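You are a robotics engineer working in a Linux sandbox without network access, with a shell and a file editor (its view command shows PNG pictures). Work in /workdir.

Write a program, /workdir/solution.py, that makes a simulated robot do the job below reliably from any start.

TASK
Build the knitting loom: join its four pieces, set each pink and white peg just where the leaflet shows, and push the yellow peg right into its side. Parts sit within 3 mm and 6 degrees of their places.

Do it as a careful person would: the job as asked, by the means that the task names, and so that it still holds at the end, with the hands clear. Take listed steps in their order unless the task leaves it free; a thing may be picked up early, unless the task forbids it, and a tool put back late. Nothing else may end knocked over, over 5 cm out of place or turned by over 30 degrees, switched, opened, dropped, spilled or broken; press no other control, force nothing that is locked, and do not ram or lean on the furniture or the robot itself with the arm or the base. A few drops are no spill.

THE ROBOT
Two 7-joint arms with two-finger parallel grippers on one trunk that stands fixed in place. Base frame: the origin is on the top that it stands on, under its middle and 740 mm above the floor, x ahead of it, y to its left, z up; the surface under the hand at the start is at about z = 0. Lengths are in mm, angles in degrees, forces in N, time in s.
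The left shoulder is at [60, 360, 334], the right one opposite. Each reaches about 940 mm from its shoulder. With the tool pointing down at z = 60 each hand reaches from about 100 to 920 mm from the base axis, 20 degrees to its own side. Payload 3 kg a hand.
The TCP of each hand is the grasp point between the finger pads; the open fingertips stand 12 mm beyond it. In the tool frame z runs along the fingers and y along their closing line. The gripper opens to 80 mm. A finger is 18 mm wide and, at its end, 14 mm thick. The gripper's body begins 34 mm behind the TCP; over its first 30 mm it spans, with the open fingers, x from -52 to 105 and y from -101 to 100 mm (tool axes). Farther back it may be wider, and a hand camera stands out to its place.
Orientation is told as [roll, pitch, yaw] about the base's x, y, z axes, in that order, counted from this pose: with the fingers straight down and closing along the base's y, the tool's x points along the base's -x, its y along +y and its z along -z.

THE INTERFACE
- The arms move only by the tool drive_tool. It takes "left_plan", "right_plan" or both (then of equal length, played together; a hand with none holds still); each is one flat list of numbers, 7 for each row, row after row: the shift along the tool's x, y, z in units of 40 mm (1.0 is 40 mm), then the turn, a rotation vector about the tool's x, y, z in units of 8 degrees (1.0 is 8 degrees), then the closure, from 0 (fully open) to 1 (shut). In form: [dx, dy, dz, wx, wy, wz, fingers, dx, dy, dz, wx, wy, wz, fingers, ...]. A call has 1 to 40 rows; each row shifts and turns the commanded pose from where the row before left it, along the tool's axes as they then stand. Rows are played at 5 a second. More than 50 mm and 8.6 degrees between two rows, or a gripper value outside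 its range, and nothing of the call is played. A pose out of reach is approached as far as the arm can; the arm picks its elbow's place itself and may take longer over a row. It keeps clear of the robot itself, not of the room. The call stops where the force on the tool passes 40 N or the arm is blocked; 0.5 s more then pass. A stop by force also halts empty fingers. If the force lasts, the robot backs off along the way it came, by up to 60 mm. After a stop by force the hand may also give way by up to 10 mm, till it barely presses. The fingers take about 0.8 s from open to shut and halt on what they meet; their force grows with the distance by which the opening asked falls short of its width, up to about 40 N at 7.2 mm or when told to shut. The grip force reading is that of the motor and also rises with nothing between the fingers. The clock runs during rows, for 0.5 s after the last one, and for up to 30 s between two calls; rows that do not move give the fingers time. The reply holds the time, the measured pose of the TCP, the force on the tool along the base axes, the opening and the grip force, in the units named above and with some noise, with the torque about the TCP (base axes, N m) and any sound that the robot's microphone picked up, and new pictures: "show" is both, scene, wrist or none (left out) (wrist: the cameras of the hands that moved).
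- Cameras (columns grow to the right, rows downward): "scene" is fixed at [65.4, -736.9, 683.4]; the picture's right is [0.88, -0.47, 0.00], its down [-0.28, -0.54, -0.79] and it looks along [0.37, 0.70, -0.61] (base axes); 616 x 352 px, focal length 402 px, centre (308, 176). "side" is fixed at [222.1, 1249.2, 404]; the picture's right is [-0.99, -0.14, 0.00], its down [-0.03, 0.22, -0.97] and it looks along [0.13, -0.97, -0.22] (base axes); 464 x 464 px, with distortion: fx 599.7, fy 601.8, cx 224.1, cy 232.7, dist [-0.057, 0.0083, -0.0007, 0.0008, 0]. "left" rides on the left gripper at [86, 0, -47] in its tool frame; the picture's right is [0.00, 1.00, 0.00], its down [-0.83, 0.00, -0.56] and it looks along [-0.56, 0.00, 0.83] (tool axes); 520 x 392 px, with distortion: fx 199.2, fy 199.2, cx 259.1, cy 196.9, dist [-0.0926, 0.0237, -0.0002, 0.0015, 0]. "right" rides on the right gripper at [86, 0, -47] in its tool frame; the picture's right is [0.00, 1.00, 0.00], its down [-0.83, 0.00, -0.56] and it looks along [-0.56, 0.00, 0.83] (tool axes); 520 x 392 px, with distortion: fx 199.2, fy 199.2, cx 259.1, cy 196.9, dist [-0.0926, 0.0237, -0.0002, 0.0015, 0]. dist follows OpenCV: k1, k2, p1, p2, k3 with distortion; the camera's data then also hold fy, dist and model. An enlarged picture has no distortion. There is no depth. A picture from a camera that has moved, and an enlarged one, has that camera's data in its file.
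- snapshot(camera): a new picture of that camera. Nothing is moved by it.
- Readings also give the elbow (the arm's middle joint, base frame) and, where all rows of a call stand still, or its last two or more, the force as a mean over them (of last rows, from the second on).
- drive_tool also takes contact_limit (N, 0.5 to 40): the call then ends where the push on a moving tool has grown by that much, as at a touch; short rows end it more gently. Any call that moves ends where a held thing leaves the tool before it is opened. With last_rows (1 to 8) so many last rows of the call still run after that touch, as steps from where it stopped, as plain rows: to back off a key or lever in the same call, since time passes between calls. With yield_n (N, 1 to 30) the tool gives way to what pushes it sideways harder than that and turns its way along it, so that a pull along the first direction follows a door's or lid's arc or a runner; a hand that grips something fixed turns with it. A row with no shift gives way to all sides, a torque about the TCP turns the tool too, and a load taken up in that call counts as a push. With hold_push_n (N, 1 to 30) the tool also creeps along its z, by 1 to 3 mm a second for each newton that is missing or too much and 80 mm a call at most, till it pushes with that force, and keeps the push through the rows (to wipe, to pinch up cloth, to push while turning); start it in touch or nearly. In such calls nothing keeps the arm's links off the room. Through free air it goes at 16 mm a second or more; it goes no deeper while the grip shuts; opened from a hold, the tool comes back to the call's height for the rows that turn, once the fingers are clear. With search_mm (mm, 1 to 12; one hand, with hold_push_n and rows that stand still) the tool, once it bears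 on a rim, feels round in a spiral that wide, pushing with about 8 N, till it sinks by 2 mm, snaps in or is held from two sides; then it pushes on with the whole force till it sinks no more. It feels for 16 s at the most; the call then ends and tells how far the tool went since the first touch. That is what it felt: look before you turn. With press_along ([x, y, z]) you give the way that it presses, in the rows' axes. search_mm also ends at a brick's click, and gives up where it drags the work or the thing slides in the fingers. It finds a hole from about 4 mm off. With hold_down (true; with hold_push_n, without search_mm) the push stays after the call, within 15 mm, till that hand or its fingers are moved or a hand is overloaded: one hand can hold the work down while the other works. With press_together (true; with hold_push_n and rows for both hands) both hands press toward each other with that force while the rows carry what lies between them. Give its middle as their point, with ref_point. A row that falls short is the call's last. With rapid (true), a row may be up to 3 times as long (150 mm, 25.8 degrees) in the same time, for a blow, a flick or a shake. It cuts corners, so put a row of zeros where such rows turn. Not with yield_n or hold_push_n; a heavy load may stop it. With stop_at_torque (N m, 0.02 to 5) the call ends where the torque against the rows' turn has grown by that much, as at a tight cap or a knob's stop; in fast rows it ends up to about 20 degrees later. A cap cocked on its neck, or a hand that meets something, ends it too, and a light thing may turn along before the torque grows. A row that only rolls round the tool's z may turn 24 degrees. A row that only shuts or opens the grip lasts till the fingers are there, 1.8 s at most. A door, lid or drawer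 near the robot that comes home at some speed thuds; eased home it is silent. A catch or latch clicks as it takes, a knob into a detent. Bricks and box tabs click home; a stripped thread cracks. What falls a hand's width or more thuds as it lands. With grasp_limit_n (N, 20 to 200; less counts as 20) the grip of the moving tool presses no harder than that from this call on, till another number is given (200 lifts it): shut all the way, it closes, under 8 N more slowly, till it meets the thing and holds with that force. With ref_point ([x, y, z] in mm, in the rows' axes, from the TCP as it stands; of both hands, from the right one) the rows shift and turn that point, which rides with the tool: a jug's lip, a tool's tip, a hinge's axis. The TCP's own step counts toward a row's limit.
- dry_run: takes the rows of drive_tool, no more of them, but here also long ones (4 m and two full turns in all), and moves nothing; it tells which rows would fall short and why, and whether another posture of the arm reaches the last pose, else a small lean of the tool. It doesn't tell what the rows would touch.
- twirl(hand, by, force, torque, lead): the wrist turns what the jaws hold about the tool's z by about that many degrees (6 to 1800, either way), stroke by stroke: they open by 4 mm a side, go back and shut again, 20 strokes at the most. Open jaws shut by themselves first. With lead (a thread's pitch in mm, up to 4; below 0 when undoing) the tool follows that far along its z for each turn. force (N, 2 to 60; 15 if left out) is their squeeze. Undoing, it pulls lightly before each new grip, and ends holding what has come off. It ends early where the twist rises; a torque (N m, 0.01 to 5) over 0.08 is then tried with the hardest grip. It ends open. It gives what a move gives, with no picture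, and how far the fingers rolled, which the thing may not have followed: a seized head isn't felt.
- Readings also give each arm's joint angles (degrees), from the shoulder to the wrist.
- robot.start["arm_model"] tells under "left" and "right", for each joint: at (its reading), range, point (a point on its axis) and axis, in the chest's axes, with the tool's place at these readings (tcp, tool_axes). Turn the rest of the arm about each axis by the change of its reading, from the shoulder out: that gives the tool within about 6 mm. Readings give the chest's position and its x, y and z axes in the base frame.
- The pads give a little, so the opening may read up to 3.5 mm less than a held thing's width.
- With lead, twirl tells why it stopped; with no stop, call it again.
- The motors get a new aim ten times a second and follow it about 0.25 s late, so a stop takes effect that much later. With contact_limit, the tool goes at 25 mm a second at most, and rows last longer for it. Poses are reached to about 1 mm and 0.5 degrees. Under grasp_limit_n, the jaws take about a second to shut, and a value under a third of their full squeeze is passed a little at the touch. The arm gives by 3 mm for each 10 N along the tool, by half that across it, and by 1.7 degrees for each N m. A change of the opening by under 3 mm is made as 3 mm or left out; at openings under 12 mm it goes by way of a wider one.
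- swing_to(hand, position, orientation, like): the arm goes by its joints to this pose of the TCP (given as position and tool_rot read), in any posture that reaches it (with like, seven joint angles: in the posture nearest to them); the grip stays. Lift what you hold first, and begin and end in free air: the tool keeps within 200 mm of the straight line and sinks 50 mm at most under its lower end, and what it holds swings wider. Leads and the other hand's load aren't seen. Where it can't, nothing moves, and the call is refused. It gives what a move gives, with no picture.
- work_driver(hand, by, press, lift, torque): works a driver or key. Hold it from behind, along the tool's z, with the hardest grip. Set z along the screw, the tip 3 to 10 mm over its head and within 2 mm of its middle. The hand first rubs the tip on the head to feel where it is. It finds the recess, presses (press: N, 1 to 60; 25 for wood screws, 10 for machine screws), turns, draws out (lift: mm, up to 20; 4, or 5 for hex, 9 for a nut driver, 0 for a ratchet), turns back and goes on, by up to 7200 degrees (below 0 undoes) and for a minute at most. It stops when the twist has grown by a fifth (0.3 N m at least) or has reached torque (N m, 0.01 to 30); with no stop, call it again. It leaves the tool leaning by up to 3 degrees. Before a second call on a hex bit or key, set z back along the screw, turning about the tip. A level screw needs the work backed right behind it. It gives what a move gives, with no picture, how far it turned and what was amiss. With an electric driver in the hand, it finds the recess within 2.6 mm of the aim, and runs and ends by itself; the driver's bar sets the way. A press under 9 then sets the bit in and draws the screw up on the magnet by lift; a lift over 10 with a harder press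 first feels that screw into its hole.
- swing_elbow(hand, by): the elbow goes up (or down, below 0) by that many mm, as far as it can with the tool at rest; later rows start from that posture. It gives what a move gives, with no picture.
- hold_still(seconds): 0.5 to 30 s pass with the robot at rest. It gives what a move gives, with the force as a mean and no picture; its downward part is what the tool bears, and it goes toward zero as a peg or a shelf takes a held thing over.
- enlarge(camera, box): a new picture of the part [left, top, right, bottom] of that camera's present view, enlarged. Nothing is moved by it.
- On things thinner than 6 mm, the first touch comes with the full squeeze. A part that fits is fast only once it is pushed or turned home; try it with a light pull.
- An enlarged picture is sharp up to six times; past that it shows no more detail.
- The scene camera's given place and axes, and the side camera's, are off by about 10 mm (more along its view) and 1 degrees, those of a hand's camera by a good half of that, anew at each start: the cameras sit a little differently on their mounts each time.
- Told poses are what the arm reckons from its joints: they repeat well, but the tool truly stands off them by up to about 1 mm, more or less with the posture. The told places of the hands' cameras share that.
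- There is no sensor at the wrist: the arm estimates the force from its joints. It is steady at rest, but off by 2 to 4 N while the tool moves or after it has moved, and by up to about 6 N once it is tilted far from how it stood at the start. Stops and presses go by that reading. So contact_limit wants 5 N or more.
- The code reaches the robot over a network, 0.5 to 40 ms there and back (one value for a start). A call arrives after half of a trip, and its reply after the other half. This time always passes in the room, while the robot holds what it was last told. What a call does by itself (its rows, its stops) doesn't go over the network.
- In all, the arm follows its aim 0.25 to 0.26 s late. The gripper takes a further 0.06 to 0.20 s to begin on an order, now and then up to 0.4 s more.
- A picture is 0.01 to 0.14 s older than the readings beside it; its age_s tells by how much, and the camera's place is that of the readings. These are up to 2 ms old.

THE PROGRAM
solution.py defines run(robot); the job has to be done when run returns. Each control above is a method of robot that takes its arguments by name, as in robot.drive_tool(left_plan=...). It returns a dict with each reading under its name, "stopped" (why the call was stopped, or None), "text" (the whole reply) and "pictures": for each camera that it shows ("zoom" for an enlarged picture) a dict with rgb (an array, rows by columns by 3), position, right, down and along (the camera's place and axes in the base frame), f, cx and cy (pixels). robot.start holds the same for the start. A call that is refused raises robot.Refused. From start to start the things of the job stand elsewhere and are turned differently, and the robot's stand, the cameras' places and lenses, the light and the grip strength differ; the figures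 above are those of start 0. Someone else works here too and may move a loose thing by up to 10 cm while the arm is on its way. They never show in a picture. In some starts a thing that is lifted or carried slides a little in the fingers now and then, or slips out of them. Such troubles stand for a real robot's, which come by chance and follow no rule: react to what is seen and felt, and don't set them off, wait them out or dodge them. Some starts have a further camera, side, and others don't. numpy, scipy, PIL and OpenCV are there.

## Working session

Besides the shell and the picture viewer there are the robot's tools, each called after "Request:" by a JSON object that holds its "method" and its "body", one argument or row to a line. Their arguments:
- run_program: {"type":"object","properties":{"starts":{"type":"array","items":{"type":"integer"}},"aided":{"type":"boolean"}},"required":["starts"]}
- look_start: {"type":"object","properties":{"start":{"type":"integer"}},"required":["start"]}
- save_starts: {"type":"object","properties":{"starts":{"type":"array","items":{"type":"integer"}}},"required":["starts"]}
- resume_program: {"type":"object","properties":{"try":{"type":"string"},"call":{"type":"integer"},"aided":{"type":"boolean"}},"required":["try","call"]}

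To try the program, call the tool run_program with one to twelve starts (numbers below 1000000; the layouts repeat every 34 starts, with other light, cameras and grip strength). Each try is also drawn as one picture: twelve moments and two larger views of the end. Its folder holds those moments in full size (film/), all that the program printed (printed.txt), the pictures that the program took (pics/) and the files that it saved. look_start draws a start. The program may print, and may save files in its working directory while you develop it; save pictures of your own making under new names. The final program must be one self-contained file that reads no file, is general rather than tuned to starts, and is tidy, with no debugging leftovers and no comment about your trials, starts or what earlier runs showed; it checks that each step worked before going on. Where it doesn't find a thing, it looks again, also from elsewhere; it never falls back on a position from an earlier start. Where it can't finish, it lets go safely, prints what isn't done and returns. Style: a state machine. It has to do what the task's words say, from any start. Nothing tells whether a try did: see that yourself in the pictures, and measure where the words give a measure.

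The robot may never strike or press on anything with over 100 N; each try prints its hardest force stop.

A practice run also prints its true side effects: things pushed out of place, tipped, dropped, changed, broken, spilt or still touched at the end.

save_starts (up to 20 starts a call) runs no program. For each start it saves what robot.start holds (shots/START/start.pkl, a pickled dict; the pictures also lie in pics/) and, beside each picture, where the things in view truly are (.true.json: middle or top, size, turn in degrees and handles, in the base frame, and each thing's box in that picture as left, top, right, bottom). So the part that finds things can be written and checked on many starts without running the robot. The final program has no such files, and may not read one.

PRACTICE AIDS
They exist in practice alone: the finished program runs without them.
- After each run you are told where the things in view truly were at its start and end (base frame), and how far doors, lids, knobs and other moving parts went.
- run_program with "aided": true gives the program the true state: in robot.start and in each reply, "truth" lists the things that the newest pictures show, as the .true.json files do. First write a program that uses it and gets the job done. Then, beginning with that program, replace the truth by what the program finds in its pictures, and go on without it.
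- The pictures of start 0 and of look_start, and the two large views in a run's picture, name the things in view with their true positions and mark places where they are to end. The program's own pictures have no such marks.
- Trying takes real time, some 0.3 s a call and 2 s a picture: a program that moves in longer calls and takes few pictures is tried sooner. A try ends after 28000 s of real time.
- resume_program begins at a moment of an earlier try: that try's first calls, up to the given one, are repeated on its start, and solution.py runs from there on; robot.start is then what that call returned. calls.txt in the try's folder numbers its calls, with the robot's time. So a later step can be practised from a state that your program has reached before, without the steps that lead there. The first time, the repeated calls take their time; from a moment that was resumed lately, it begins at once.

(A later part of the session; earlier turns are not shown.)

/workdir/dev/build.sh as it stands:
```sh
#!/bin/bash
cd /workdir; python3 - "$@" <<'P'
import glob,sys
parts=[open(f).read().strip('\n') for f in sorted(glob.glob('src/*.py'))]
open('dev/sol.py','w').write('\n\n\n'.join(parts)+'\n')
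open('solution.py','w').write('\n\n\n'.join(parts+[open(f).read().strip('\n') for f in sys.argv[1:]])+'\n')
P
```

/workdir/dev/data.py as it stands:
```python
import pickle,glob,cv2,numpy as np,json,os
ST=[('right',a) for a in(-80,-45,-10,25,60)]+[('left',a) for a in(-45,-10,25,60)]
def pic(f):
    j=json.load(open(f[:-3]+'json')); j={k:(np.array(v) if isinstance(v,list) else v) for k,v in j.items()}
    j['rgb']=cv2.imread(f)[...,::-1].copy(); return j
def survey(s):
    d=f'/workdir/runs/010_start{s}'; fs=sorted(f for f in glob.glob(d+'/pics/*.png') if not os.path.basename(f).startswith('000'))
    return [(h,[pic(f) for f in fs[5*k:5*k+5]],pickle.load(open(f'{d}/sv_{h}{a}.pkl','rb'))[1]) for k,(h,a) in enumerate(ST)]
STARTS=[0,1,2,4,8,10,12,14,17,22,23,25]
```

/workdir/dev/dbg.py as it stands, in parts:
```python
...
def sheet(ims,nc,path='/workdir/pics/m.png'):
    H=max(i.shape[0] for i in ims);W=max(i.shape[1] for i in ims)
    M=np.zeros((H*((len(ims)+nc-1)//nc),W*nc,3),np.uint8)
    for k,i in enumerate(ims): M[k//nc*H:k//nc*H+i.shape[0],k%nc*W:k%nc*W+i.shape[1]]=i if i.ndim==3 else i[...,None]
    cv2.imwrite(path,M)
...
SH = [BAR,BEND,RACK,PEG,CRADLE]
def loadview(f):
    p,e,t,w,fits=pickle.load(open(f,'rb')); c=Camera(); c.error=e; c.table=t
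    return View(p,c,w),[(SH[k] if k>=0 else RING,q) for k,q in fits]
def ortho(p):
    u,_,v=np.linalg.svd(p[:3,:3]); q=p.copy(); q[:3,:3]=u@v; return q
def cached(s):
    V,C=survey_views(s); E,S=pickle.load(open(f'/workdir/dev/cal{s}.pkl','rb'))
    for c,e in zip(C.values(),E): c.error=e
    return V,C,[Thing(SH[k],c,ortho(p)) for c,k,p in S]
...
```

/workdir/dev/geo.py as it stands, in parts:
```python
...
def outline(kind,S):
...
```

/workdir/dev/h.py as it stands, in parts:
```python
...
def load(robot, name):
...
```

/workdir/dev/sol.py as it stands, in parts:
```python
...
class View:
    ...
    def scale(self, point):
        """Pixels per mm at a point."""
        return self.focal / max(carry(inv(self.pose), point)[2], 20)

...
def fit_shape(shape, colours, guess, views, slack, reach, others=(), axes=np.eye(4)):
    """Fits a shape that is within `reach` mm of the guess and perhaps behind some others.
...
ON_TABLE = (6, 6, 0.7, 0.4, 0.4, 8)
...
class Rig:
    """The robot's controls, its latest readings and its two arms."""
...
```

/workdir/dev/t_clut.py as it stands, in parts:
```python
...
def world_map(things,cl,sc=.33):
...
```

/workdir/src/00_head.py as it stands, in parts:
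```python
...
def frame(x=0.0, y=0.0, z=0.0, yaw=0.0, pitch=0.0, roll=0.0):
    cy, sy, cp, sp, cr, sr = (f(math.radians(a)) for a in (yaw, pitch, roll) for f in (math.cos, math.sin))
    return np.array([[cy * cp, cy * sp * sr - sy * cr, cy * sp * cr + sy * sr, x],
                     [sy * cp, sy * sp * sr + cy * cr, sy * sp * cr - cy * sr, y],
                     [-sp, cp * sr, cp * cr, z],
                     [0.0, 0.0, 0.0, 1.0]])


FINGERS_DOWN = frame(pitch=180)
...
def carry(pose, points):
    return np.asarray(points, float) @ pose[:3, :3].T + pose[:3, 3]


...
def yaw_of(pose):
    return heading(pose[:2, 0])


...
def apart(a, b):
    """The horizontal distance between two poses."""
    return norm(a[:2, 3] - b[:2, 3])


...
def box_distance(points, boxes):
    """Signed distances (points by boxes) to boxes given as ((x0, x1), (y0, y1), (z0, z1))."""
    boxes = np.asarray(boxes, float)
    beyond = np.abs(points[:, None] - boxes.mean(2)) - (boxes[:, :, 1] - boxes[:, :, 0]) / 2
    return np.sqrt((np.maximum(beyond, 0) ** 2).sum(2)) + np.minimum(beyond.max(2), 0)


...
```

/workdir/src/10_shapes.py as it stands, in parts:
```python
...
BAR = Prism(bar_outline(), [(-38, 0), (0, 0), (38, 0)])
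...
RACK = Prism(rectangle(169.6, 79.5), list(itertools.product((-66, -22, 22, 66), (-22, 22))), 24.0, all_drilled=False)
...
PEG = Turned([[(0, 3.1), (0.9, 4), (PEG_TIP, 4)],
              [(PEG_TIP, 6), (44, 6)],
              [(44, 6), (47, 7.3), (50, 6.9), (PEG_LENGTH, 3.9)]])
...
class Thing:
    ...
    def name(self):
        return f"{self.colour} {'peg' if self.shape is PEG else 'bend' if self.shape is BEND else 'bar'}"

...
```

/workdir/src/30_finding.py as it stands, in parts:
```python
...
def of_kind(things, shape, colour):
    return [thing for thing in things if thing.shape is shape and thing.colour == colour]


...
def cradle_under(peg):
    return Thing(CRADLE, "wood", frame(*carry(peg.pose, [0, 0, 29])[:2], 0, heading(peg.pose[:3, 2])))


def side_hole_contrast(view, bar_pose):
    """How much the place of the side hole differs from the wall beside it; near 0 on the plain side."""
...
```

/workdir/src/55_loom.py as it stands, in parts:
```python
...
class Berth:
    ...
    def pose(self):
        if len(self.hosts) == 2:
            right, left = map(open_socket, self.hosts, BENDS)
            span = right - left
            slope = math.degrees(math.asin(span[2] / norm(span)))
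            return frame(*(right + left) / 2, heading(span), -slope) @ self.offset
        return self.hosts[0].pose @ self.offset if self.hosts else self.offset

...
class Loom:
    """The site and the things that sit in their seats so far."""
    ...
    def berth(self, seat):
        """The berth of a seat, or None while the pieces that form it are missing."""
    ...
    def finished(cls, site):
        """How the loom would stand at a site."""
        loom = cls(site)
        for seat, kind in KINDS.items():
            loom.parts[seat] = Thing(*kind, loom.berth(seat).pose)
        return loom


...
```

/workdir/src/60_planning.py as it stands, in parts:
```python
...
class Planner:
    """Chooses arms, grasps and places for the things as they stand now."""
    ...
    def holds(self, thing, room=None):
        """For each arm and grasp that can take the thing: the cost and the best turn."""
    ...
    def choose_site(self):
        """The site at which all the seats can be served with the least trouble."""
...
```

```bash
cd /workdir && cat dev/h.py dev/x1.py dev/x4.py dev/x5.py dev/x6.py dev/x7.py dev/t_clut.py tr.py
```

```text
import pickle, os, time
np.set_printoptions(precision=2, suppress=True, linewidth=200)
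SH = [BAR,BEND,RACK,PEG,CRADLE]
class W: pass
def dump(name, w):
    pickle.dump(([(a.camera.error, a.camera.table, a.closure, a.base, a.lens) for a in w.rig.arms],
                 [(t.colour, SH.index(t.shape), t.pose, t.fixed) for t in w.things], w.clutter.__dict__, {k: w.rig.readings[k] for k in ('arm_model',)}, w.extra), open(name, 'wb'))
def load(robot, name):
    d = pickle.load(open('/workdir/runs/'+name, 'rb')); w = W()
    start = dict(robot.start); start.update(d[3]); start['pictures'] = {'right': d[0][0][4], 'left': d[0][1][4]}
    class R: pass
    r = R(); r.start = start
    w.rig = Rig(r); w.rig.robot = robot
    for a, v in zip(w.rig.arms, d[0]): a.camera.error, a.camera.table, a.closure, a.base, a.lens = v
    w.things = [Thing(SH[k], c, p, f) for c, k, p, f in d[1]]
    for t in w.things:
        u,_,v = np.linalg.svd(t.pose[:3,:3]); t.pose[:3,:3] = u@v
    w.clutter = Clutter.__new__(Clutter); w.clutter.__dict__ = d[2]; w.extra = d[4] if len(d) > 4 else {}
    return w
def room(w, *without): return Room(w.clutter, [t for t in w.things if t not in without], w.rig.arms)
def p4(p): return np.r_[p[:3,3], yaw_of(p)]
def say(arm, t=''):
    r = arm.rig.readings; n = arm.name
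    print(t, r['clock'], r[n+'_position'], r[n+'_tool_rot'], 'F', r[n+'_wrist_force'], 'T', r[n+'_wrist_torque'], 'w', r[n+'_gripper_width'], r[n+'_grasp_force'], r['stopped'] or '', r.get('sound') or '')
NS = [0]
def show(name, view, fits, sc=1.5):
    im = cv2.resize(view.rgb[..., ::-1], None, fx=sc, fy=sc, interpolation=cv2.INTER_CUBIC)
    for shape, f in fits:
        c = shape.contour(carry(inv(f.pose), view.eye))
        for u in view.project(carry(f.pose, c.points)): cv2.circle(im, tuple(int(x) for x in np.clip(((u+.5)*sc-.5)*16,-1e6,1e6)), 10, (0,0,255), -1, cv2.LINE_AA, 4)
        for m in f.matches:
            if m.view is view:
                for u, e in zip(m.pixels, m.misses(f.pose)):
                    if abs(e) < .9: cv2.circle(im, tuple(int(x) for x in ((u+.5)*sc-.5)*16), 12, (0,255,0), -1, cv2.LINE_AA, 4)
    NS[0] += 1; cv2.imwrite(f'd{NS[0]:03d}_{name}.png', im)
    pickle.dump((dict(rgb=view.rgb, f=view.focal, cx=view.centre[0]+.5, cy=view.centre[1]+.5, right=view.told[:3,0], down=view.told[:3,1], along=view.told[:3,2], position=view.told[:3,3]), view.camera.error, view.camera.table, view.width, [(SH.index(s) if s in SH else -1, f.pose) for s, f in fits]), open(f'd{NS[0]:03d}_{name}.pkl', 'wb'))
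def travel(w, arm, goal, load=None, without=()):
    way = room(w, *without).route(arm, arm.pose, goal, arm.width, load)
    assert way, 'no route'
    arm.move(*way)
def pick(w, arm, thing, grasp, width, high=75):
    arm.grip(width)
    travel(w, arm, raised(thing.pose @ grasp, high))
    v = arm.look(carry(thing.pose, thing.shape.bounds))
    f = fit_shape(thing.shape, [thing.colour], thing.pose, [v], ON_TABLE, 6, [t for t in w.things if t is not thing and apart(t.pose, thing.pose) < 200]); show('pick', v, [(thing.shape, f)])
    print('refit', untwist(inv(thing.pose) @ f.pose), f.quality); thing.pose = f.pose if thing.shape is PEG else levelled(f.pose)
    arm.move(arm.pose @ inv(v.tool) @ thing.pose @ grasp, step=20); say(arm, 'down')
    arm.grip(0); say(arm, 'shut')
    return inv(arm.pose) @ thing.pose
import pickle, os, time
def dump(name, rig, things, clutter):
    pickle.dump(([(a.camera.error, a.camera.table, a.closure, a.base, a.lens) for a in rig.arms],
                 [(t.colour, [BAR,BEND,RACK,PEG,CRADLE].index(t.shape), t.pose, t.fixed) for t in things], clutter.__dict__, {k: rig.readings[k] for k in ('arm_model',)}), open(name, 'wb'))
def run(robot):
    print(os.getcwd(), os.path.exists('/workdir/dev/cal4.pkl'), __name__)
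    rig = Rig(robot)
    for arm in rig.arms:
        s = arm.stance(arm.pose); s[2] = 380; up = arm.pose_at(s); s[1] = 400
        arm.move(up, arm.pose_at(s))
    right, left = rig.arms
    left.perch(-45); views = []
    for arm, bs in ((right, (-80,-45,-10,25,60)), (left, (-45,-10,25,60))):
        for b in bs:
            arm.perch(b); views += arm.tiles()
        arm.perch(-45)
    t=time.time()
    calibrate_on_fingers(views); plan = Plan(views, WORK_AREA); things = find_flats(plan); calibrate_on_things(views, things); things = find_flats(plan)
    for c in ('pink','white','yellow'): things += find_pegs(plan, c, things)[:7]
    things.append(cradle_under(things[-1])); clutter = Clutter(views, things)
    print(len(things), time.time()-t, rig.readings['clock'])
    dump('state.pkl', rig, things, clutter)
    right.grip(80); print(rig.readings['clock'])
JF = frame(-57, 0, 22)
def measure(w, arm, bend, held, bar, rel, name=None):
    v = arm.look(carry(bar.pose, box_corners(((-85,-15),(-20,20),(5,48)))))
    fb = fit_shape(BEND, ['teal'], v.tool @ held, [v], (1,1,.5,.7,.7,1), .6); bend.pose = fb.pose
    ft = fit_shape(BAR, ['teal'], bar.pose, [v], (3,3,.7,.4,.4,2), 2, [bend]); bar.pose = ft.pose
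    if name: show(name, v, [(BEND, fb), (BAR, ft)])
    return v, fb, ft, untwist(inv(ft.pose @ JF) @ fb.pose @ inv(rel) @ JF)
def run(robot):
    w = load(robot, '012_start4/state.pkl'); arm = w.rig.arms[0]
    for t in w.things:
        u,_,v = np.linalg.svd(t.pose[:3,:3]); t.pose[:3,:3] = u@v
    bar = w.things[1]; bend = max(w.things[2:4], key=lambda t: -t.pose[1,3])
    rel = inv(SEATS['purple']) @ SEATS['west']; sg = 1; phi = 40
    g = frame(yaw=sg*phi) @ tool_frame(50, 0, 14, -sg*90)
    held = pick(w, arm, bend, g, 50)
    travel(w, arm, raised(bar.pose @ rel @ inv(held), 28), (BEND, held), [bar, bend])
    v = arm.look(carry(arm.pose @ held, BEND.bounds)); fb = fit_shape(BEND, ['teal'], v.tool @ held, [v], (1.5,1.5,1,1,1,1.5), 2); print('inhand', untwist(inv(v.tool@held)@fb.pose), fb.quality); held = inv(v.tool) @ fb.pose
    w.extra = dict(held=held); dump('state.pkl', w); say(arm, 'saved')
    for off in ((0,0),(.6,0),(1.2,0),(1.8,0),(-1,0),(-2,0),(-3,0),(0,.6),(0,1.2),(0,-.6),(0,-1.2)):
        for k in range(4):
            v, fb, ft, e = measure(w, arm, bend, held, bar, rel)
            if norm(e[:2]-off) < .2 and abs(e[2]-24.5) < 1 or k == 3: break
            arm.move(arm.pose @ inv(v.tool) @ bar.pose @ frame(*off, 24.5) @ rel @ inv(fb.pose) @ v.tool, step=3)
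        b0 = bar.pose.copy()
        st = arm.try_move(raised(arm.pose, -7), step=1, contact_limit=8); F = arm.force; z = arm.pose[2,3]
        v, fb, ft, e2 = measure(w, arm, bend, held, bar, rel, 'in')
        print(off, k, e, '->', e2, 'F', F, 'bar', untwist(inv(b0)@bar.pose)[[0,1,5]], 'STOP' if st else '')
        held = inv(v.tool) @ fb.pose if norm(untwist(inv(v.tool@held)@fb.pose)) > 1.5 else held
        arm.move(raised(arm.pose, 25 - e2[2]), step=3)
def run(robot):
    w = load(robot, '012_start4/state.pkl'); arm = w.rig.arms[0]
    bar = w.things[1]
    pegs = [t for t in w.things if t.colour == 'white']; print([p4(p.pose)[:3] for p in pegs])
    pegs = [p for p in pegs if p.pose[2,3] > 5][:2] + [p for p in pegs if p.pose[2,3] < 5][:1]
    for peg, hole, off in zip(pegs, BAR.holes, ((0,0),(1.5,0),(0,2.5))):
        R = room(w, peg)
        gs = [tool_frame(0,0,38,y) for y in range(0,360,15)]
        g = max(gs, key=lambda g: min(R.hand_gap(peg.pose@g, 26),12) - 0.01*abs(arm.stance(peg.pose@g)[3]))
        held = pick(w, arm, peg, g, 26, 70)
        tgt = bar.pose @ frame(*hole, 22)
        y = max(range(0,360,15), key=lambda y: min(R.hand_gap(tgt@frame(z=-14,yaw=y)@g, 22),5) - .01*abs(arm.stance(tgt@frame(yaw=y)@g)[3]) - 0.1*abs(abs(wrap(2*(yaw_of(tgt@frame(yaw=y)@g)-yaw_of(bar.pose))))-90))
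        travel(w, arm, tgt @ frame(z=8, yaw=y) @ g, (PEG, held), [peg])
        for k in range(3):
            v = arm.look(np.vstack([carry(arm.pose @ held, PEG.bounds), carry(tgt, box_corners(((-25,25),(-25,25),(0,0))))]))
            fp = fit_shape(PEG, [peg.colour], v.tool @ held, [v], (1.5,.7,.5,.7,1.5,.1), 3, axes=v.tool); peg.pose = fp.pose
            ft = fit_shape(BAR, ['teal'], bar.pose, [v], (3,3,.7,.4,.4,2), 2, [t for t in w.things if t.shape is PEG and apart(t.pose, tgt) < 100]); bar.pose = ft.pose
            tgt = bar.pose @ frame(*hole, 22)
            e = carry(inv(tgt), fp.pose[:3,3]); print('err', e, 'tilt', round(angle_between(fp.pose[:3,2],[0,0,1]),2), 'q', round(fp.quality,2), round(ft.quality,2), 'inhand', carry(inv(v.tool), fp.pose[:3,3]))
            if k == 0: show('peg', v, [(PEG, fp), (BAR, ft)])
            if k < 2: arm.move(shifted(arm.pose, carry(tgt, [*off, 3]) - fp.pose[:3,3]), step=3)
        for d in (6, 5, 5, 3):
            arm.try_move(raised(arm.pose, -d), step=1.5, contact_limit=12); say(arm, 'ins')
        arm.grip(24); arm.move(raised(arm.pose, 45))
        peg.pose = raised(tgt, -14)
        v = arm.look(np.vstack([carry(peg.pose, PEG.bounds), carry(tgt, box_corners(((-25,25),(-25,25),(0,0))))]))
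        fp = fit_shape(PEG, [peg.colour], peg.pose, [v], (1,1,4,1,1,.1), 4, [bar]); show('set', v, [(PEG, fp)]); print('set', fp.pose[:3,3]-peg.pose[:3,3], fp.quality)
def side_look(w, bar, turn, name):
    hole = bar.pose @ frame(yaw=turn) @ frame(*SIDE_HOLE); R = room(w); best = None
    for arm in w.rig.arms[:1]:
      for az, dy, lean in itertools.product((0,-20,20,-35,35), (0,-30,30,-55,55), (0, 20)):
        d = yaw_of(hole) + 90 + az
        eye = hole[:3,3] + carry(frame(yaw=d), [-170, 0, 190])
        tool = tool_frame(*eye, d+dy, lean) @ frame(*-MOUNT[:3,3])
        q = carry(inv(tool @ MOUNT), hole[:3,3]); q = q / q[2]
        if -.7 < q[1] < .2 and abs(q[0]) < .9 and arm.spare_reach(tool) > 10 and R.hand_gap(tool, 80) >= 25:
            c = abs(az)*2+abs(dy)+lean
            if best is None or c < best[0]: best = (c, arm, tool, az, dy, lean)
    if best is None: print('no vantage'); return
    print(best[3:]); travel(w, best[1], best[2]); v = best[1].look(carry(bar.pose, BAR.bounds))
    f = fit_shape(BAR, ['purple'], bar.pose, [v], ON_TABLE, 5); show(name, v, [])
def run(robot):
    w = load(robot, '011_start4/state.pkl'); arm = w.rig.arms[0]
    bar = w.things[0]; yellow, cradle = w.things[-2:]
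    side_look(w, bar, 0, 'a'); side_look(w, bar, 180, 'b')
    gs = [tool_frame(0, 0, 16.5, y, l) for y in (0,180) for l in (15,)]
    g = max(gs, key=lambda g: min(arm.spare_reach(raised(bar.pose@g, h)) for h in (0, 110))); print(arm.stance(bar.pose@g))
    held = pick(w, arm, bar, g, 50)
    site = frame(380, -20, 0, 0)
    goal = site @ frame(yaw=90+180*(arm.spare_reach(site@frame(yaw=90)@inv(held))<10))
    travel(w, arm, raised(goal @ inv(held), 4), (BAR, held), [bar]); say(arm, 'above')
    v = arm.look(carry(arm.pose @ held, BAR.bounds)); f = fit_shape(BAR, ['purple'], v.tool @ held, [v], (2,.5,1,1,2,1), 4); show('held', v, [(BAR, f)]); print('in hand', untwist(inv(v.tool@held)@f.pose), f.quality)
    arm.move(raised(goal @ inv(held), 0), step=2); say(arm, 'down'); bar.pose = levelled(arm.pose @ held)
    arm.grip(50); arm.move(raised(arm.pose, 75))
    v = arm.look(carry(bar.pose, BAR.bounds)); f = fit_shape(BAR, ['purple'], bar.pose, [v], ON_TABLE, 6); print('laid', untwist(inv(bar.pose)@f.pose), f.quality); bar.pose = levelled(f.pose)
    side_look(w, bar, 0, 'c'); side_look(w, bar, 180, 'd')
    print(p4(bar.pose), yellow.pose)
    dump('state.pkl', w)
def run(robot):
    w = load(robot, '017_start4/state.pkl'); arm = w.rig.arms[0]
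    bar = w.things[0]; peg, cradle = w.things[-2:]
    peg.pose = lying_pose(frame(*peg.place[:2], 0, heading(peg.pose[:3,2])), 'yellow')
    g = inv(peg.pose) @ tool_frame(*carry(peg.pose, [0,0,28])[:2], 22.5, heading(peg.pose[:3,2])+180)
    held = pick(w, arm, peg, g, 30, 70)
    v = arm.look(carry(peg.pose, box_corners(((-10,15),(-25,25),(-3,56))))); show('grip', v, [])
    seat = lambda d: bar.pose @ frame(*SIDE_HOLE) @ frame(yaw=-90) @ frame(pitch=90) @ frame(z=-d)
    travel(w, arm, raised(seat(-8) @ inv(held), 25), (PEG, held), [peg, cradle])
    arm.move(seat(-6) @ inv(held), step=10, contact_limit=8); say(arm)
    def meas(name):
        v = arm.look(np.vstack([carry(arm.pose @ held, PEG.bounds), carry(bar.pose, box_corners(((-20,57),(-15,15),(0,22))))]))
        ft = fit_shape(BAR, ['purple'], bar.pose, [v], (5,5,.7,.4,.4,3), 5); bar.pose = ft.pose
        fp = fit_shape(PEG, [peg.colour], v.tool @ held, [v], (1.5,.7,.5,.1,1.,1), 3, [bar], axes=v.tool); peg.pose = fp.pose
        e = untwist(inv(seat(0)) @ fp.pose); print(name, 'err', e, 'q', round(fp.quality,2), round(ft.quality,2), 'inhand', carry(inv(v.tool), fp.pose[:3,3]), 'bar', p4(bar.pose))
        show(name, v, [(PEG, fp), (BAR, ft)]); return v, fp
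    v, fp = meas('a'); held = inv(v.tool) @ fp.pose
    arm.move(arm.pose @ inv(v.tool) @ seat(-3) @ inv(held), step=3); meas('b')
    for d in (6, 4, 4, 3, 2):
        arm.try_move(shifted(arm.pose, -d*seat(0)[:3,2]), step=1.5, contact_limit=12); say(arm, 'ins'); meas('c')
    arm.grip(26); arm.move(raised(arm.pose, 70))
    p = arm.pose; arm.move(tool_frame(*p[:3,3]+[-10,0,-10], 90)); v = arm.look(np.vstack([carry(peg.pose, PEG.bounds), carry(bar.pose, BAR.bounds)])); show('end', v, [])
from dbg import *
import time
from data import STARTS
def world_map(things,cl,sc=.33):
    im=np.zeros((int(960*sc),int(1900*sc),3),np.uint8); px=lambda p:np.int32(np.c_[(800-np.array(p)[:,1])*sc,(880-np.array(p)[:,0])*sc])
    cv2.fillPoly(im,[px(cl.outline)],(70,50,40))
    b=cl.balls[np.argsort(cl.balls[:,2])]; col=cv2.applyColorMap(np.uint8(np.clip(b[:,2]*.85,0,255))[:,None],cv2.COLORMAP_TURBO)[:,0]
    for u,c in zip(px(b),col): cv2.circle(im,tuple(u.tolist()),1,c.tolist(),-1)
    n=cl.wall[:2]; w=px([n*cl.wall[2]+k*np.array([-n[1],n[0]]) for k in(-1200,1200)]); cv2.line(im,tuple(w[0].tolist()),tuple(w[1].tolist()),(0,0,255))
    CC=dict(teal=(160,160,0),purple=(200,0,130),wood=(30,90,140),pink=(150,90,255),white=(255,255,255),yellow=(0,255,255))
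    for t in sorted(things,key=lambda t:t.shape is PEG):
        if t.shape is PEG: cv2.fillConvexPoly(im,cv2.convexHull(px(carry(t.pose,PEG.bounds))),CC[t.colour])
        else: cv2.fillPoly(im,[px(carry(t.pose,np.c_[o,0*o[:,0]])) for o in t.shape.outlines],CC[t.colour])
    for y in(-360,360):
        for r in (70,270): cv2.circle(im,tuple(px([[60,y]])[0].tolist()),int(r*sc),(128,128,128),1)
    return im,px
if __name__=='__main__':
  ims=[]
  for s in STARTS:
    V,C=survey_views(s); E,S=pickle.load(open(f'cal{s}.pkl','rb'))
    for c,e in zip(C.values(),E): c.error=e
    things=[Thing([BAR,BEND,RACK,PEG][k],c,p) for c,k,p in S]; things.append(cradle_under(things[-1]))
    t=time.time(); cl=Clutter(V,things); print(s,len(cl.balls),cl.wall,round(time.time()-t,1))
    pickle.dump(cl,open(f'clut{s}.pkl','wb'))
    im,_=world_map(things,cl); cv2.putText(im,str(s),(5,20),0,.7,(0,255,255),2); ims.append(im)
  sheet(ims,3)
import json,glob,pickle,numpy as np
def truth(i):
    th={}
    for f in glob.glob(f'/workdir/shots/{i}/pics/*.true.json'):
        for t in json.load(open(f))['things']:
            th[(t['name'],tuple(t.get('centre',t.get('top',[]))))]=t
    return list(th.values())
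if __name__=='__main__':
  for i in range(34):
    d=pickle.load(open(f'shots/{i}/start.pkl','rb'))
    T=truth(i)
    pg=[t for t in T if t['name']=='loom peg']
    print(i,d['left_position'],d['right_position'],d['chest position'],list(d['pictures']),'pegs',len(pg),'lying',sum(t['tilt']>40 for t in pg),'rack',sum(t['centre'][2]>30 for t in pg))
    print('    ',[(t['name'][-4:],[int(x) for x in t['centre']],int(t['yaw']),t['tilt']) for t in T if t['name']!='loom peg'])
```

```bash
cd /workdir && bash dev/build.sh && cd dev && sed -i 's/(SH\[k\] if k>=0 else RING,q)/(SH[k],q)/' dbg.py && sed -i 's/\[px(carry(t.pose,np.c_\[o,0\*o\[:,0\]\])) for o in t.shape.outlines\]/[px(carry(t.pose,np.c_[t.shape.outline,0*t.shape.outline[:,0]]))]/; s/V,C=survey_views(s); E,S=pickle.load(open(f.cal{s}.pkl.,.rb.))/V,C,things=cached(s)/; /for c,e in zip(C.values(),E): c.error=e/d; s/things=\[Thing(\[BAR,BEND,RACK,PEG\]\[k\],c,p) for c,k,p in S\]; things.append/things.append/' t_clut.py && tail -12 t_clut.py && time python3 t_clut.py
```

```text
    for y in(-360,360):
        for r in (70,270): cv2.circle(im,tuple(px([[60,y]])[0].tolist()),int(r*sc),(128,128,128),1)
    return im,px
if __name__=='__main__':
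  ims=[]
  for s in STARTS:
    V,C,things=cached(s)
    things.append(cradle_under(things[-1]))
    t=time.time(); cl=Clutter(V,things); print(s,len(cl.balls),cl.wall,round(time.time()-t,1))
    pickle.dump(cl,open(f'clut{s}.pkl','wb'))
    im,_=world_map(things,cl); cv2.putText(im,str(s),(5,20),0,.7,(0,255,255),2); ims.append(im)
  sheet(ims,3)
0 8386 [  1.  -0. 732.] 1.4
1 8260 [  1.  -0. 732.] 1.2
2 13524 [  1.  -0. 732.] 1.3
4 16396 [  1.    -0.   730.13] 1.3
8 13320 [  1.  -0. 732.] 1.2
10 16182 [  1.  -0. 732.] 1.3
12 13881 [  1.  -0. 732.] 1.2
14 15353 [  1.  -0. 732.] 1.4
17 8563 [  1.  -0. 732.] 1.4
22 7772 [  1.  -0. 678.] 1.3
23 14054 [  1.  -0. 678.] 1.3
25 15220 [  1.    -0.   729.38] 1.2
real	0m24.485s
user	0m32.641s
sys	0m1.084s
```

View /workdir/start0/pics/000_scene.png

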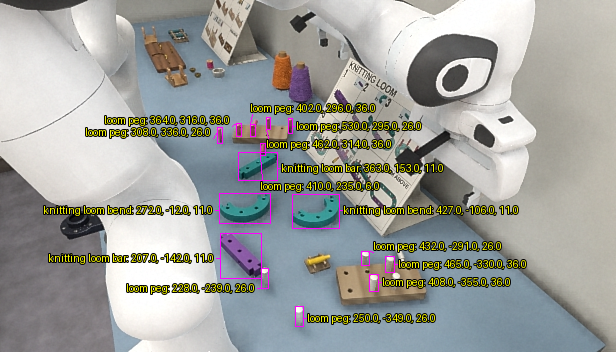

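View /workdir/pics/m.png

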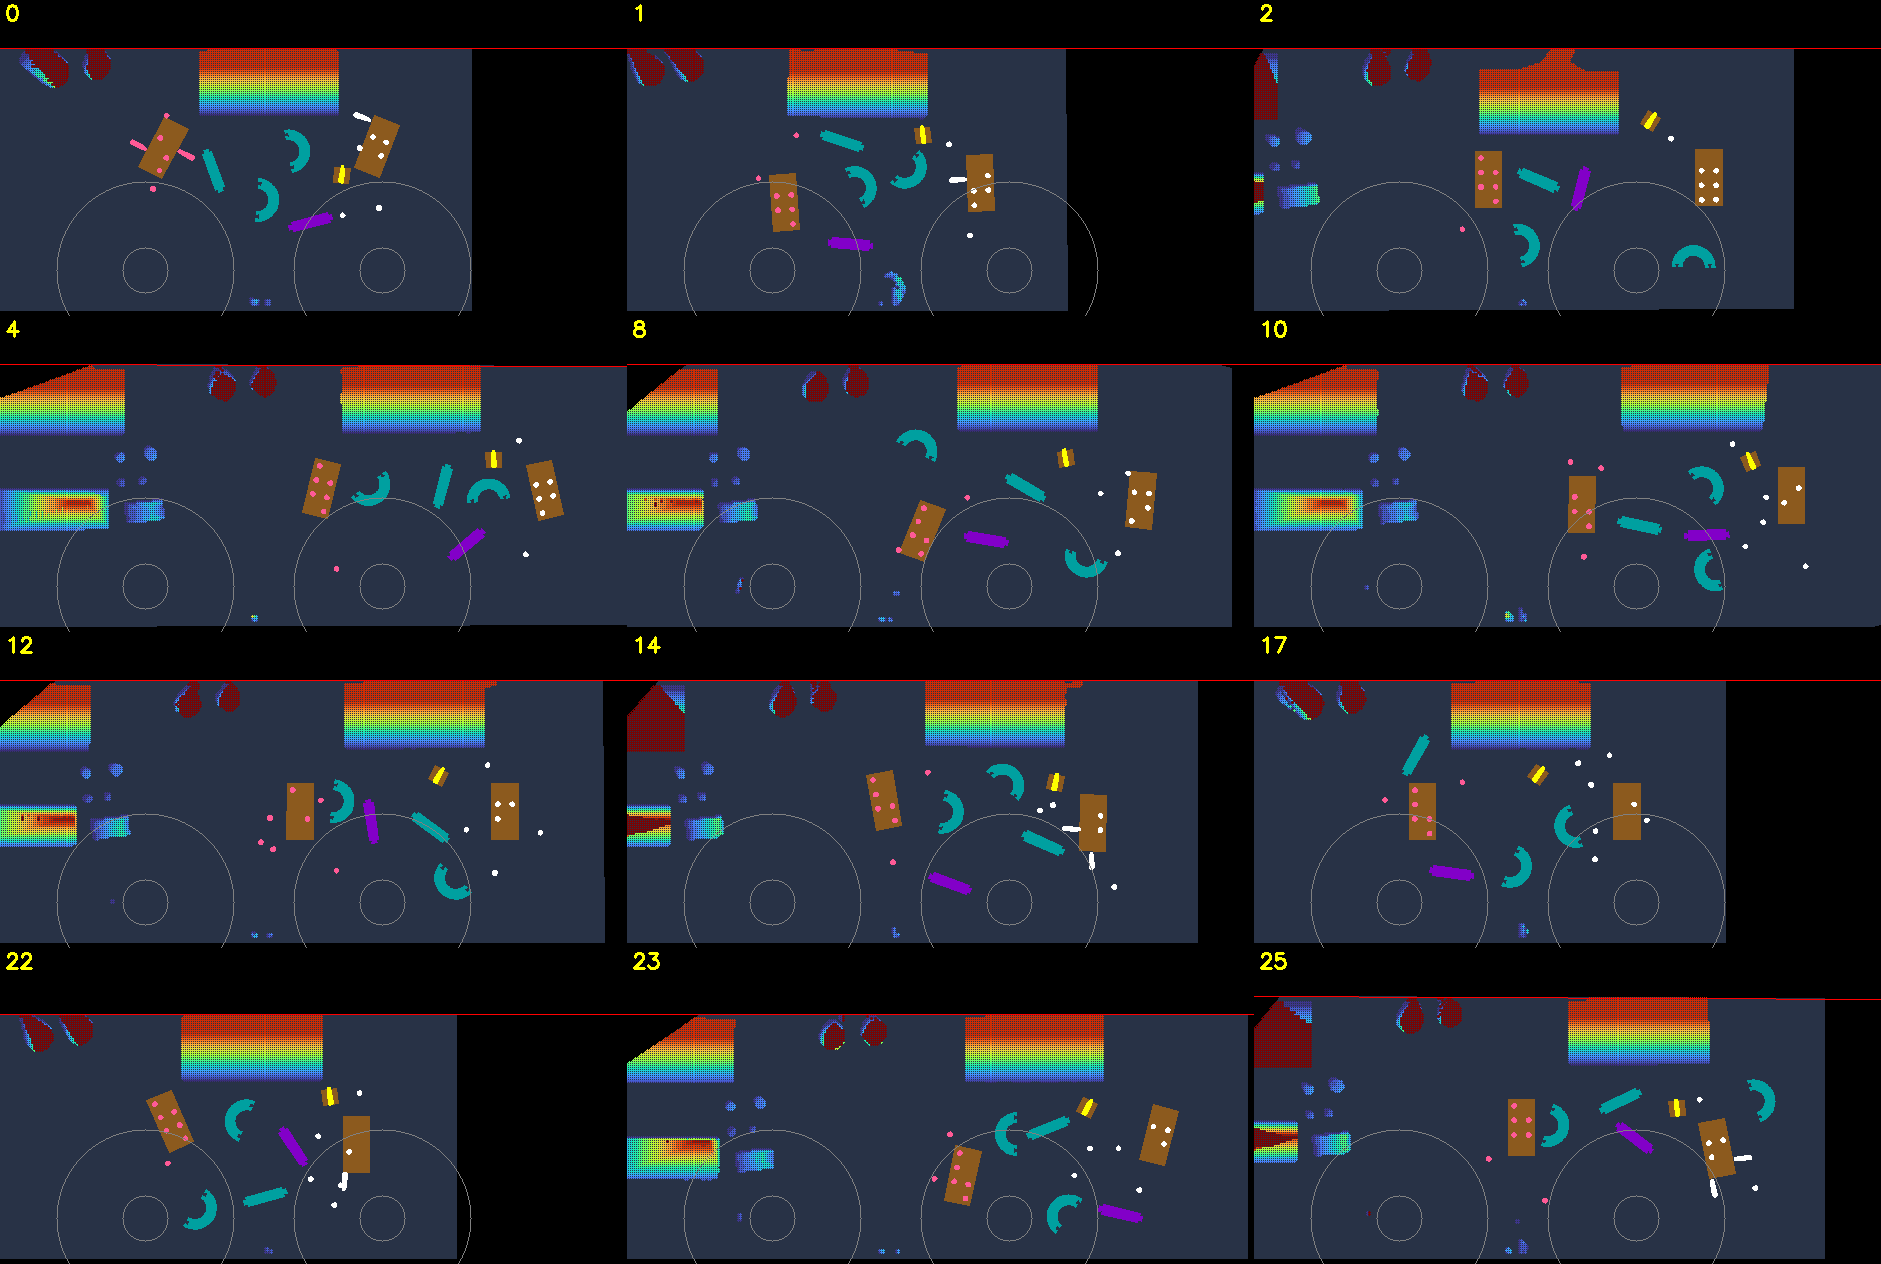

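```bash
cd /workdir/dev && cat > t_planner.py <<'E'
from dbg import *
from t_clut import world_map
from data import STARTS
import time,sys
class Fake:
    def __init__(s,i): s.start=pickle.load(open(f'/workdir/shots/{i}/start.pkl','rb'))
def world(s):
    rig=Rig(Fake(s)); E,S=pickle.load(open(f'/workdir/dev/cal{s}.pkl','rb'))
    things=[Thing(SH[k],c,ortho(p)) for c,k,p in S]; things.append(cradle_under(things[-1]))
    return rig,things,pickle.load(open(f'/workdir/dev/clut{s}.pkl','rb'))
def lean(p): return round(math.degrees(math.asin(np.clip((p@FINGERS_DOWN)[2,0],-1,1))))
def desc(t): return f"{t.thing.name}->{t.berth.seat or 'spot'} {t.arm.name[0]} c{t.cost:.1f} lean {-lean(t.pick)}/{-lean(t.berth.pose@t.grasp.pose)}"
if __name__=='__main__':
  ims=[]
  for s in [int(a) for a in sys.argv[1:]] or STARTS:
    rig,things,cl=world(s); P=Planner(rig.arms,cl,things)
    t=time.time(); site=P.choose_site(); print(s,'site',site[:2,3],round(yaw_of(site)),round(time.time()-t,1))
    model=Loom.finished(site)
    im,px=world_map(things,cl); cv2.putText(im,str(s),(5,20),0,.7,(0,255,255),2)
    for p in model.pieces: cv2.polylines(im,[px(carry(p.pose,np.c_[p.shape.outline,0*p.shape.outline[:,0]]))],True,(255,100,255) if p.colour=='purple' else (0,255,0))
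    ims.append(im)
  sheet(ims,3)
E
time python3 t_planner.py
```

```text
0 site [315.  15.] 15 13.0
1 site [300. 120.] 0 15.0
2 site [ 315. -135.] -60 16.0
4 site [405.  75.] -75 16.4
8 site [405. 165.] -90 16.0
10 site [375.  75.] -30 14.1
12 site [390. 165.] 135 14.3
14 site [360. 240.] 135 14.5
17 site [255.  45.] 90 14.1
22 site [375. 615.] -90 13.8
23 site [360.  60.] -75 15.3
25 site [390. 225.] 135 16.8
real	3m0.303s
user	2m46.895s
sys	0m10.623s
```

View /workdir/pics/m.png

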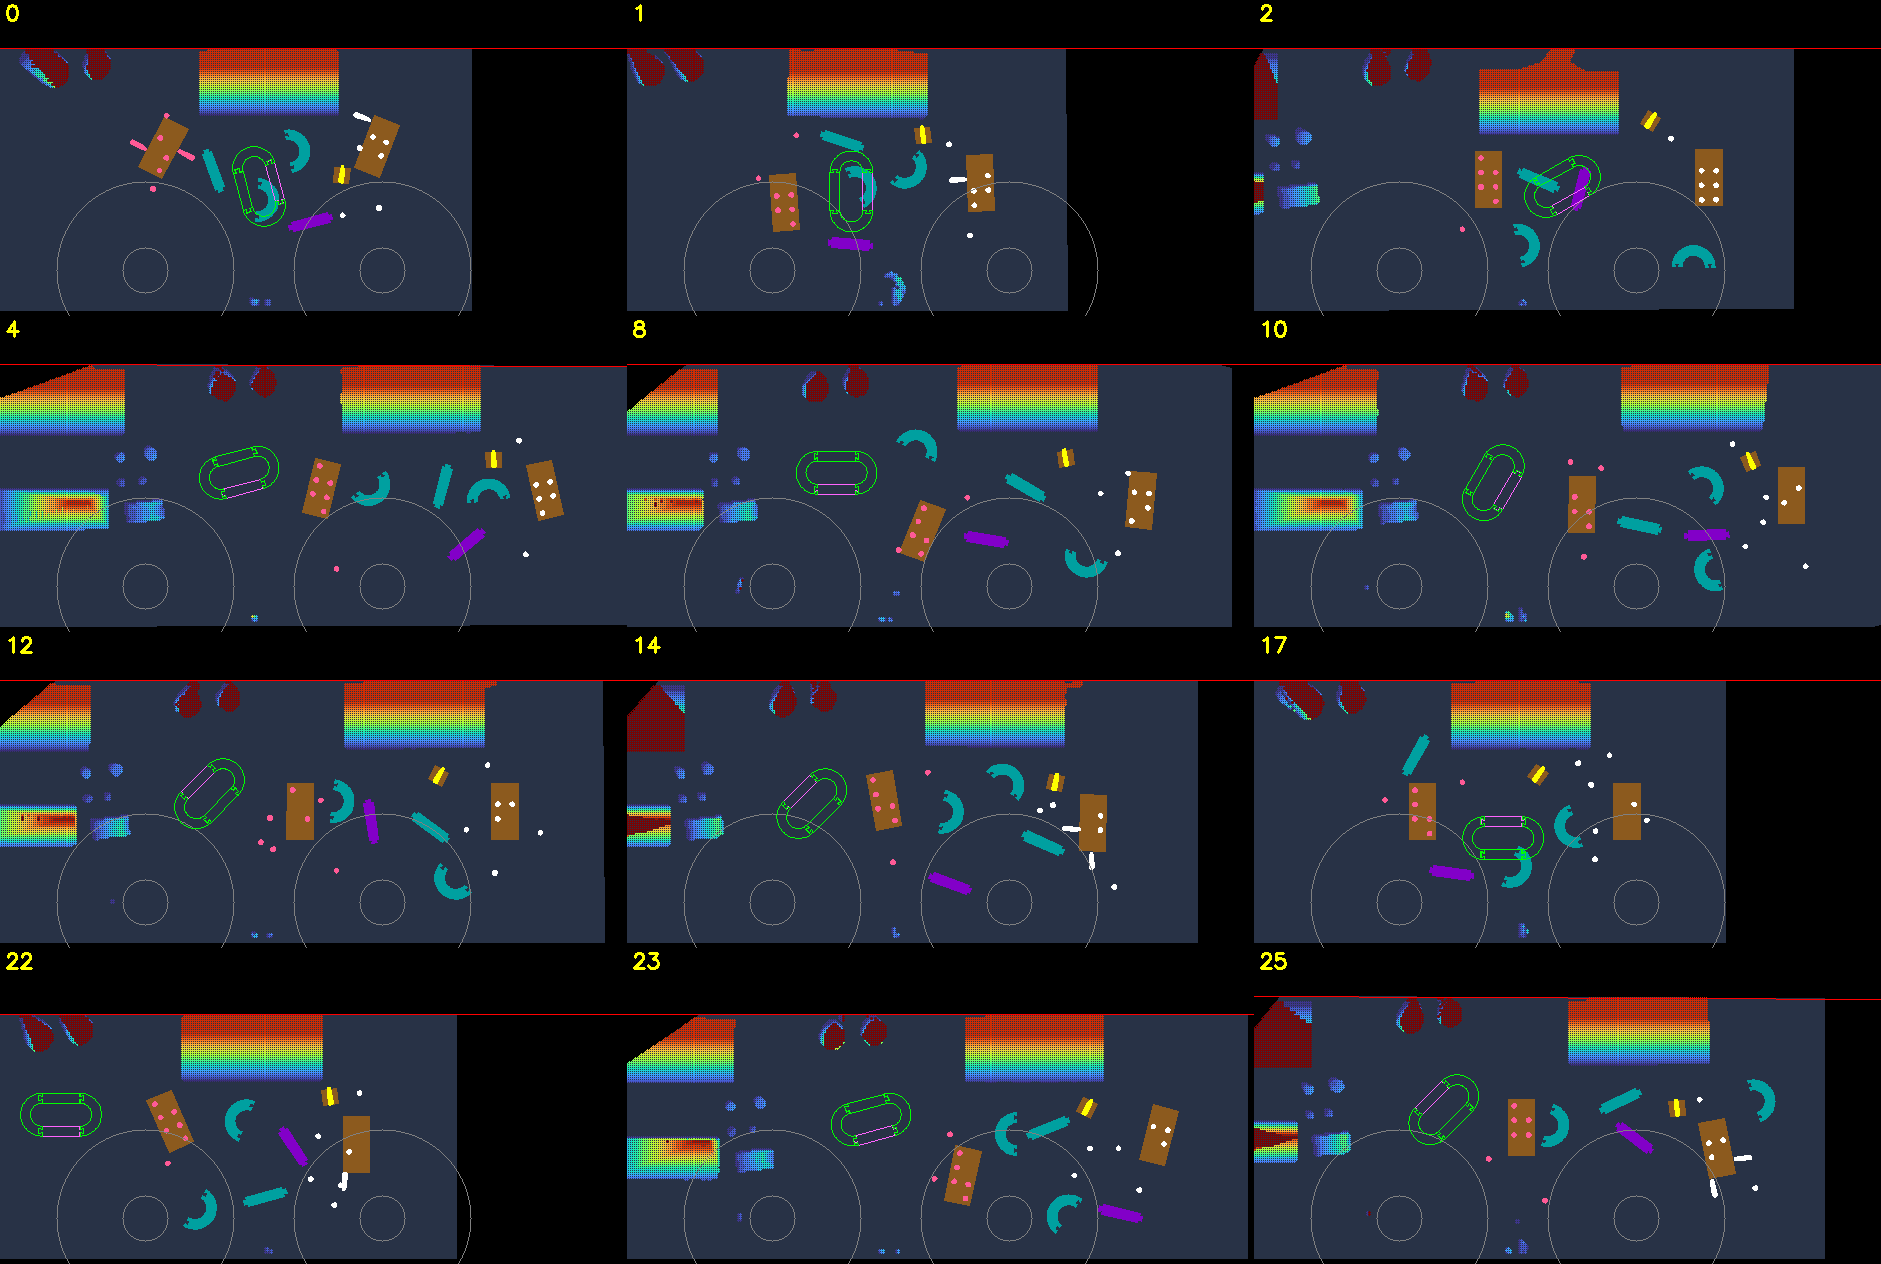

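```bash
cd /workdir/dev && python3 -m cProfile -s cumtime t_planner.py 22 | head -50
```

```text
22 site [375. 615.] -90 17.0
         11522328 function calls (11458029 primitive calls) in 17.758 seconds

   Ordered by: cumulative time

   ncalls  tottime  percall  cumtime  percall filename:lineno(function)
    520/1    0.008    0.000   17.781   17.781 {built-in method builtins.exec}
        1    0.000    0.000   17.781   17.781 t_planner.py:1(<module>)
        1    0.099    0.099   16.992   16.992 sol.py:1484(choose_site)
    15094    0.110    0.000    9.377    0.001 sol.py:1352(rate)
230439/182379    0.108    0.000    8.204    0.000 {built-in method builtins.sorted}
       73    3.729    0.051    8.110    0.111 sol.py:1453(sites)
    55008    0.124    0.000    7.129    0.000 sol.py:1388(settings)
    30188    0.438    0.000    4.669    0.000 sol.py:1007(spare_reach)
     6488    0.040    0.000    3.281    0.001 sol.py:1131(hand_gap)
       20    0.022    0.001    3.046    0.152 sol.py:1377(holds)
    60376    0.920    0.000    3.006    0.000 numeric.py:1556(cross)
     6488    0.737    0.000    2.769    0.000 sol.py:1120(gap)
       71    0.005    0.000    1.999    0.028 __init__.py:1(<module>)
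   181134    0.506    0.000    1.875    0.000 numeric.py:1482(moveaxis)
   117070    1.331    0.000    1.331    0.000 {method 'reduce' of 'numpy.ufunc' objects}
     6488    0.392    0.000    1.322    0.000 sol.py:103(box_distance)
   362272    0.733    0.000    1.153    0.000 numeric.py:1420(normalize_axis_tuple)
        4    0.002    0.001    1.063    0.266 sol.py:1465(<genexpr>)
        3    0.517    0.172    1.020    0.340 sol.py:1142(free_space)
    56414    0.196    0.000    0.855    0.000 sol.py:1239(berth)
     5532    0.589    0.000    0.843    0.000 sol.py:1136(sight_gap)
    631/2    0.004    0.000    0.757    0.379 <frozen importlib._bootstrap>:1349(_find_and_load)
    629/2    0.003    0.000    0.757    0.378 <frozen importlib._bootstrap>:1304(_find_and_load_unlocked)
    602/2    0.002    0.000    0.757    0.378 <frozen importlib._bootstrap>:911(_load_unlocked)
    492/2    0.002    0.000    0.757    0.378 <frozen importlib._bootstrap_external>:1017(exec_module)
   1480/6    0.003    0.000    0.756    0.126 <frozen importlib._bootstrap>:480(_call_with_frames_removed)
    52717    0.350    0.000    0.756    0.000 _linalg.py:557(inv)
        1    0.000    0.000    0.752    0.752 dbg.py:1(<module>)
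    34226    0.046    0.000    0.725    0.000 fromnumeric.py:51(_wrapfunc)
        1    0.001    0.001    0.720    0.720 sol.py:1(<module>)
    35720    0.247    0.000    0.698    0.000 sol.py:995(stance)
   106436    0.116    0.000    0.625    0.000 sol.py:78(norm)
     6496    0.007    0.000    0.616    0.000 {method 'max' of 'numpy.ndarray' objects}
     6496    0.004    0.000    0.608    0.000 _methods.py:41(_amax)
   112998    0.322    0.000    0.597    0.000 _linalg.py:2623(norm)
    53321    0.149    0.000    0.512    0.000 sol.py:24(frame)
    22143    0.031    0.000    0.465    0.000 fromnumeric.py:2241(clip)
        3    0.256    0.085    0.432    0.144 sol.py:1461(<genexpr>)
   499/98    0.001    0.000    0.394    0.004 {built-in method builtins.__import__}
  501/229    0.002    0.000    0.381    0.002 <frozen importlib._bootstrap>:1398(_handle_fromlist)
     6488    0.066    0.000    0.379    0.000 sol.py:1104(lowest_points)
        1    0.000    0.000    0.360    0.360 _optimize.py:1(<module>)
    22143    0.328    0.000    0.328    0.000 _methods.py:98(_clip)
    11217    0.008    0.000    0.306    0.000 {method 'clip' of 'numpy.ndarray' objects}
```

```bash
cd /workdir/dev && cat > t_side.py <<'E'
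from dbg import *
from t_planner import world
from data import STARTS
rig,things,cl=world(4); bar0=things[0]
for f,p in (('d001_a',bar0.pose),('d002_b',bar0.pose),('d005_c',None),('d006_d',None)):
    v,_=loadview(f'/workdir/runs/017_start4/{f}.pkl')
    if p is None: p=frame(380,-20,0,90)
    fit=fit_shape(BAR,['purple'],p,[v],ON_TABLE,10)
    q=fit.pose if carry(inv(fit.pose),v.eye)[1]<0 else fit.pose@frame(yaw=180)
    print(f,round(fit.quality,2),side_hole_contrast(v,q), v.scale(q[:3,3]))
for s in STARTS:
    rig,things,cl=world(s)
    for t in things:
        if t.shape is PEG and not t.upright and t.colour!='yellow':
            r=min(of_kind(things,RACK,'wood'),key=lambda r:apart(r.pose,t.pose))
            d=lambda z: box_distance(carry(inv(r.pose),carry(t.pose,[[0,0,z]])),[RACK.box])[0,0]
            P=Planner(rig.arms,cl,things); P2=Planner(rig.arms,cl,[x for x in things if x is t or x.shape is not PEG])
            hs=lambda P:[(a.name[0],'slant' if g is SLANT_GRASP else 'cross',round(float(c),1)) for (a,g),(c,_) in P.holds(t).items()]
            print(s,t.colour,'tip',round(d(0)),'head',round(d(52)),hs(P),'| alone',hs(P2))
E
python3 t_side.py
```

```text
d001_a 1.0 0.4155013296099686 2.771007739397892
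d002_b 1.0 0.001740084312178875 3.1535102978845773
d005_c 1.0 0.28889345760773466 3.1550263744525493
d006_d 1.0 -0.0008040885562885687 3.1578564453126945
0 pink tip 5 head 57 [('r', 'cross', 0.1), ('l', 'cross', 0.6)] | alone [('r', 'cross', 1.5), ('r', 'cross', 0.1), ('l', 'cross', 0.2), ('l', 'cross', 0.5)]
0 pink tip 3 head 55 [('l', 'cross', 0.2), ('l', 'slant', 0.2)] | alone [('l', 'cross', 0.2), ('l', 'cross', 0.2), ('l', 'slant', 0.2)]
0 white tip 8 head 60 [('r', 'cross', 4.3)] | alone [('r', 'cross', 0.1)]
1 white tip 2 head 54 [('r', 'slant', 3.2)] | alone [('r', 'cross', 1.1), ('r', 'slant', 0.7), ('l', 'cross', 0.0)]
14 white tip 4 head 56 [] | alone []
14 white tip -1 head 51 [] | alone []
22 white tip 54 head 2 [] | alone []
25 white tip 6 head 58 [('r', 'cross', 5.0)] | alone [('r', 'cross', 0.1), ('r', 'cross', 0.3), ('r', 'slant', 0.4)]
25 white tip 5 head 57 [('r', 'slant', 1.7)] | alone [('r', 'slant', 1.7)]
```

```bash
cd /workdir && grep -rh -i "fall short\|in reach" runs/*/printed.txt | cut -c1-420 | awk 'NR%7==1' | head -12; ls runs; python3 -c "
import cv2,glob
f=sorted(glob.glob('runs/010_start0/pics/*'))[10:14]; print(f,[cv2.imread(x).shape for x in f if x.endswith('png')])"; df -h /workdir | tail -1; du -sh runs
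```

```text
[126, -509, 30] {'stopped': None, 'text': 'right hand would fall short: row 1, 2 (row 1: joint 2, 4 at its end (1 is at the shoulder); short by 158.0 mm and 36.0 degrees; no clear posture reaches the last pose from here; it does with the tool turned by [26.0, 15.0, 0.0] degrees about the base axes)', 'right hand would fall short': 'row 1, 2 (row 1: joint 2, 4 at its end (1 is at the shoulder); short by 158.0 mm and 3
[330, -360, 20] {'stopped': None, 'text': 'every row is in reach', 'every row is in reach': ''}
003_start11
004_start11
005_start11
006_start11
007_start11
008_start11
009_start0
009_start14
009_start23
009_start4
010_start0
010_start1
010_start10
010_start12
010_start14
010_start17
010_start2
010_start22
010_start23
010_start25
010_start4
010_start8
011_start4
012_start4
013_start4
014_start4
015_start4
016_start4
017_start4
018_start4
019_start4
020_start4
['runs/010_start0/pics/007_zoom.json', 'runs/010_start0/pics/007_zoom.png', 'runs/010_start0/pics/008_zoom.json', 'runs/010_start0/pics/008_zoom.png'] [(392, 520, 3), (392, 520, 3)]
/dev/vda        252G  2.1G   80G   3% /
561M	runs
```

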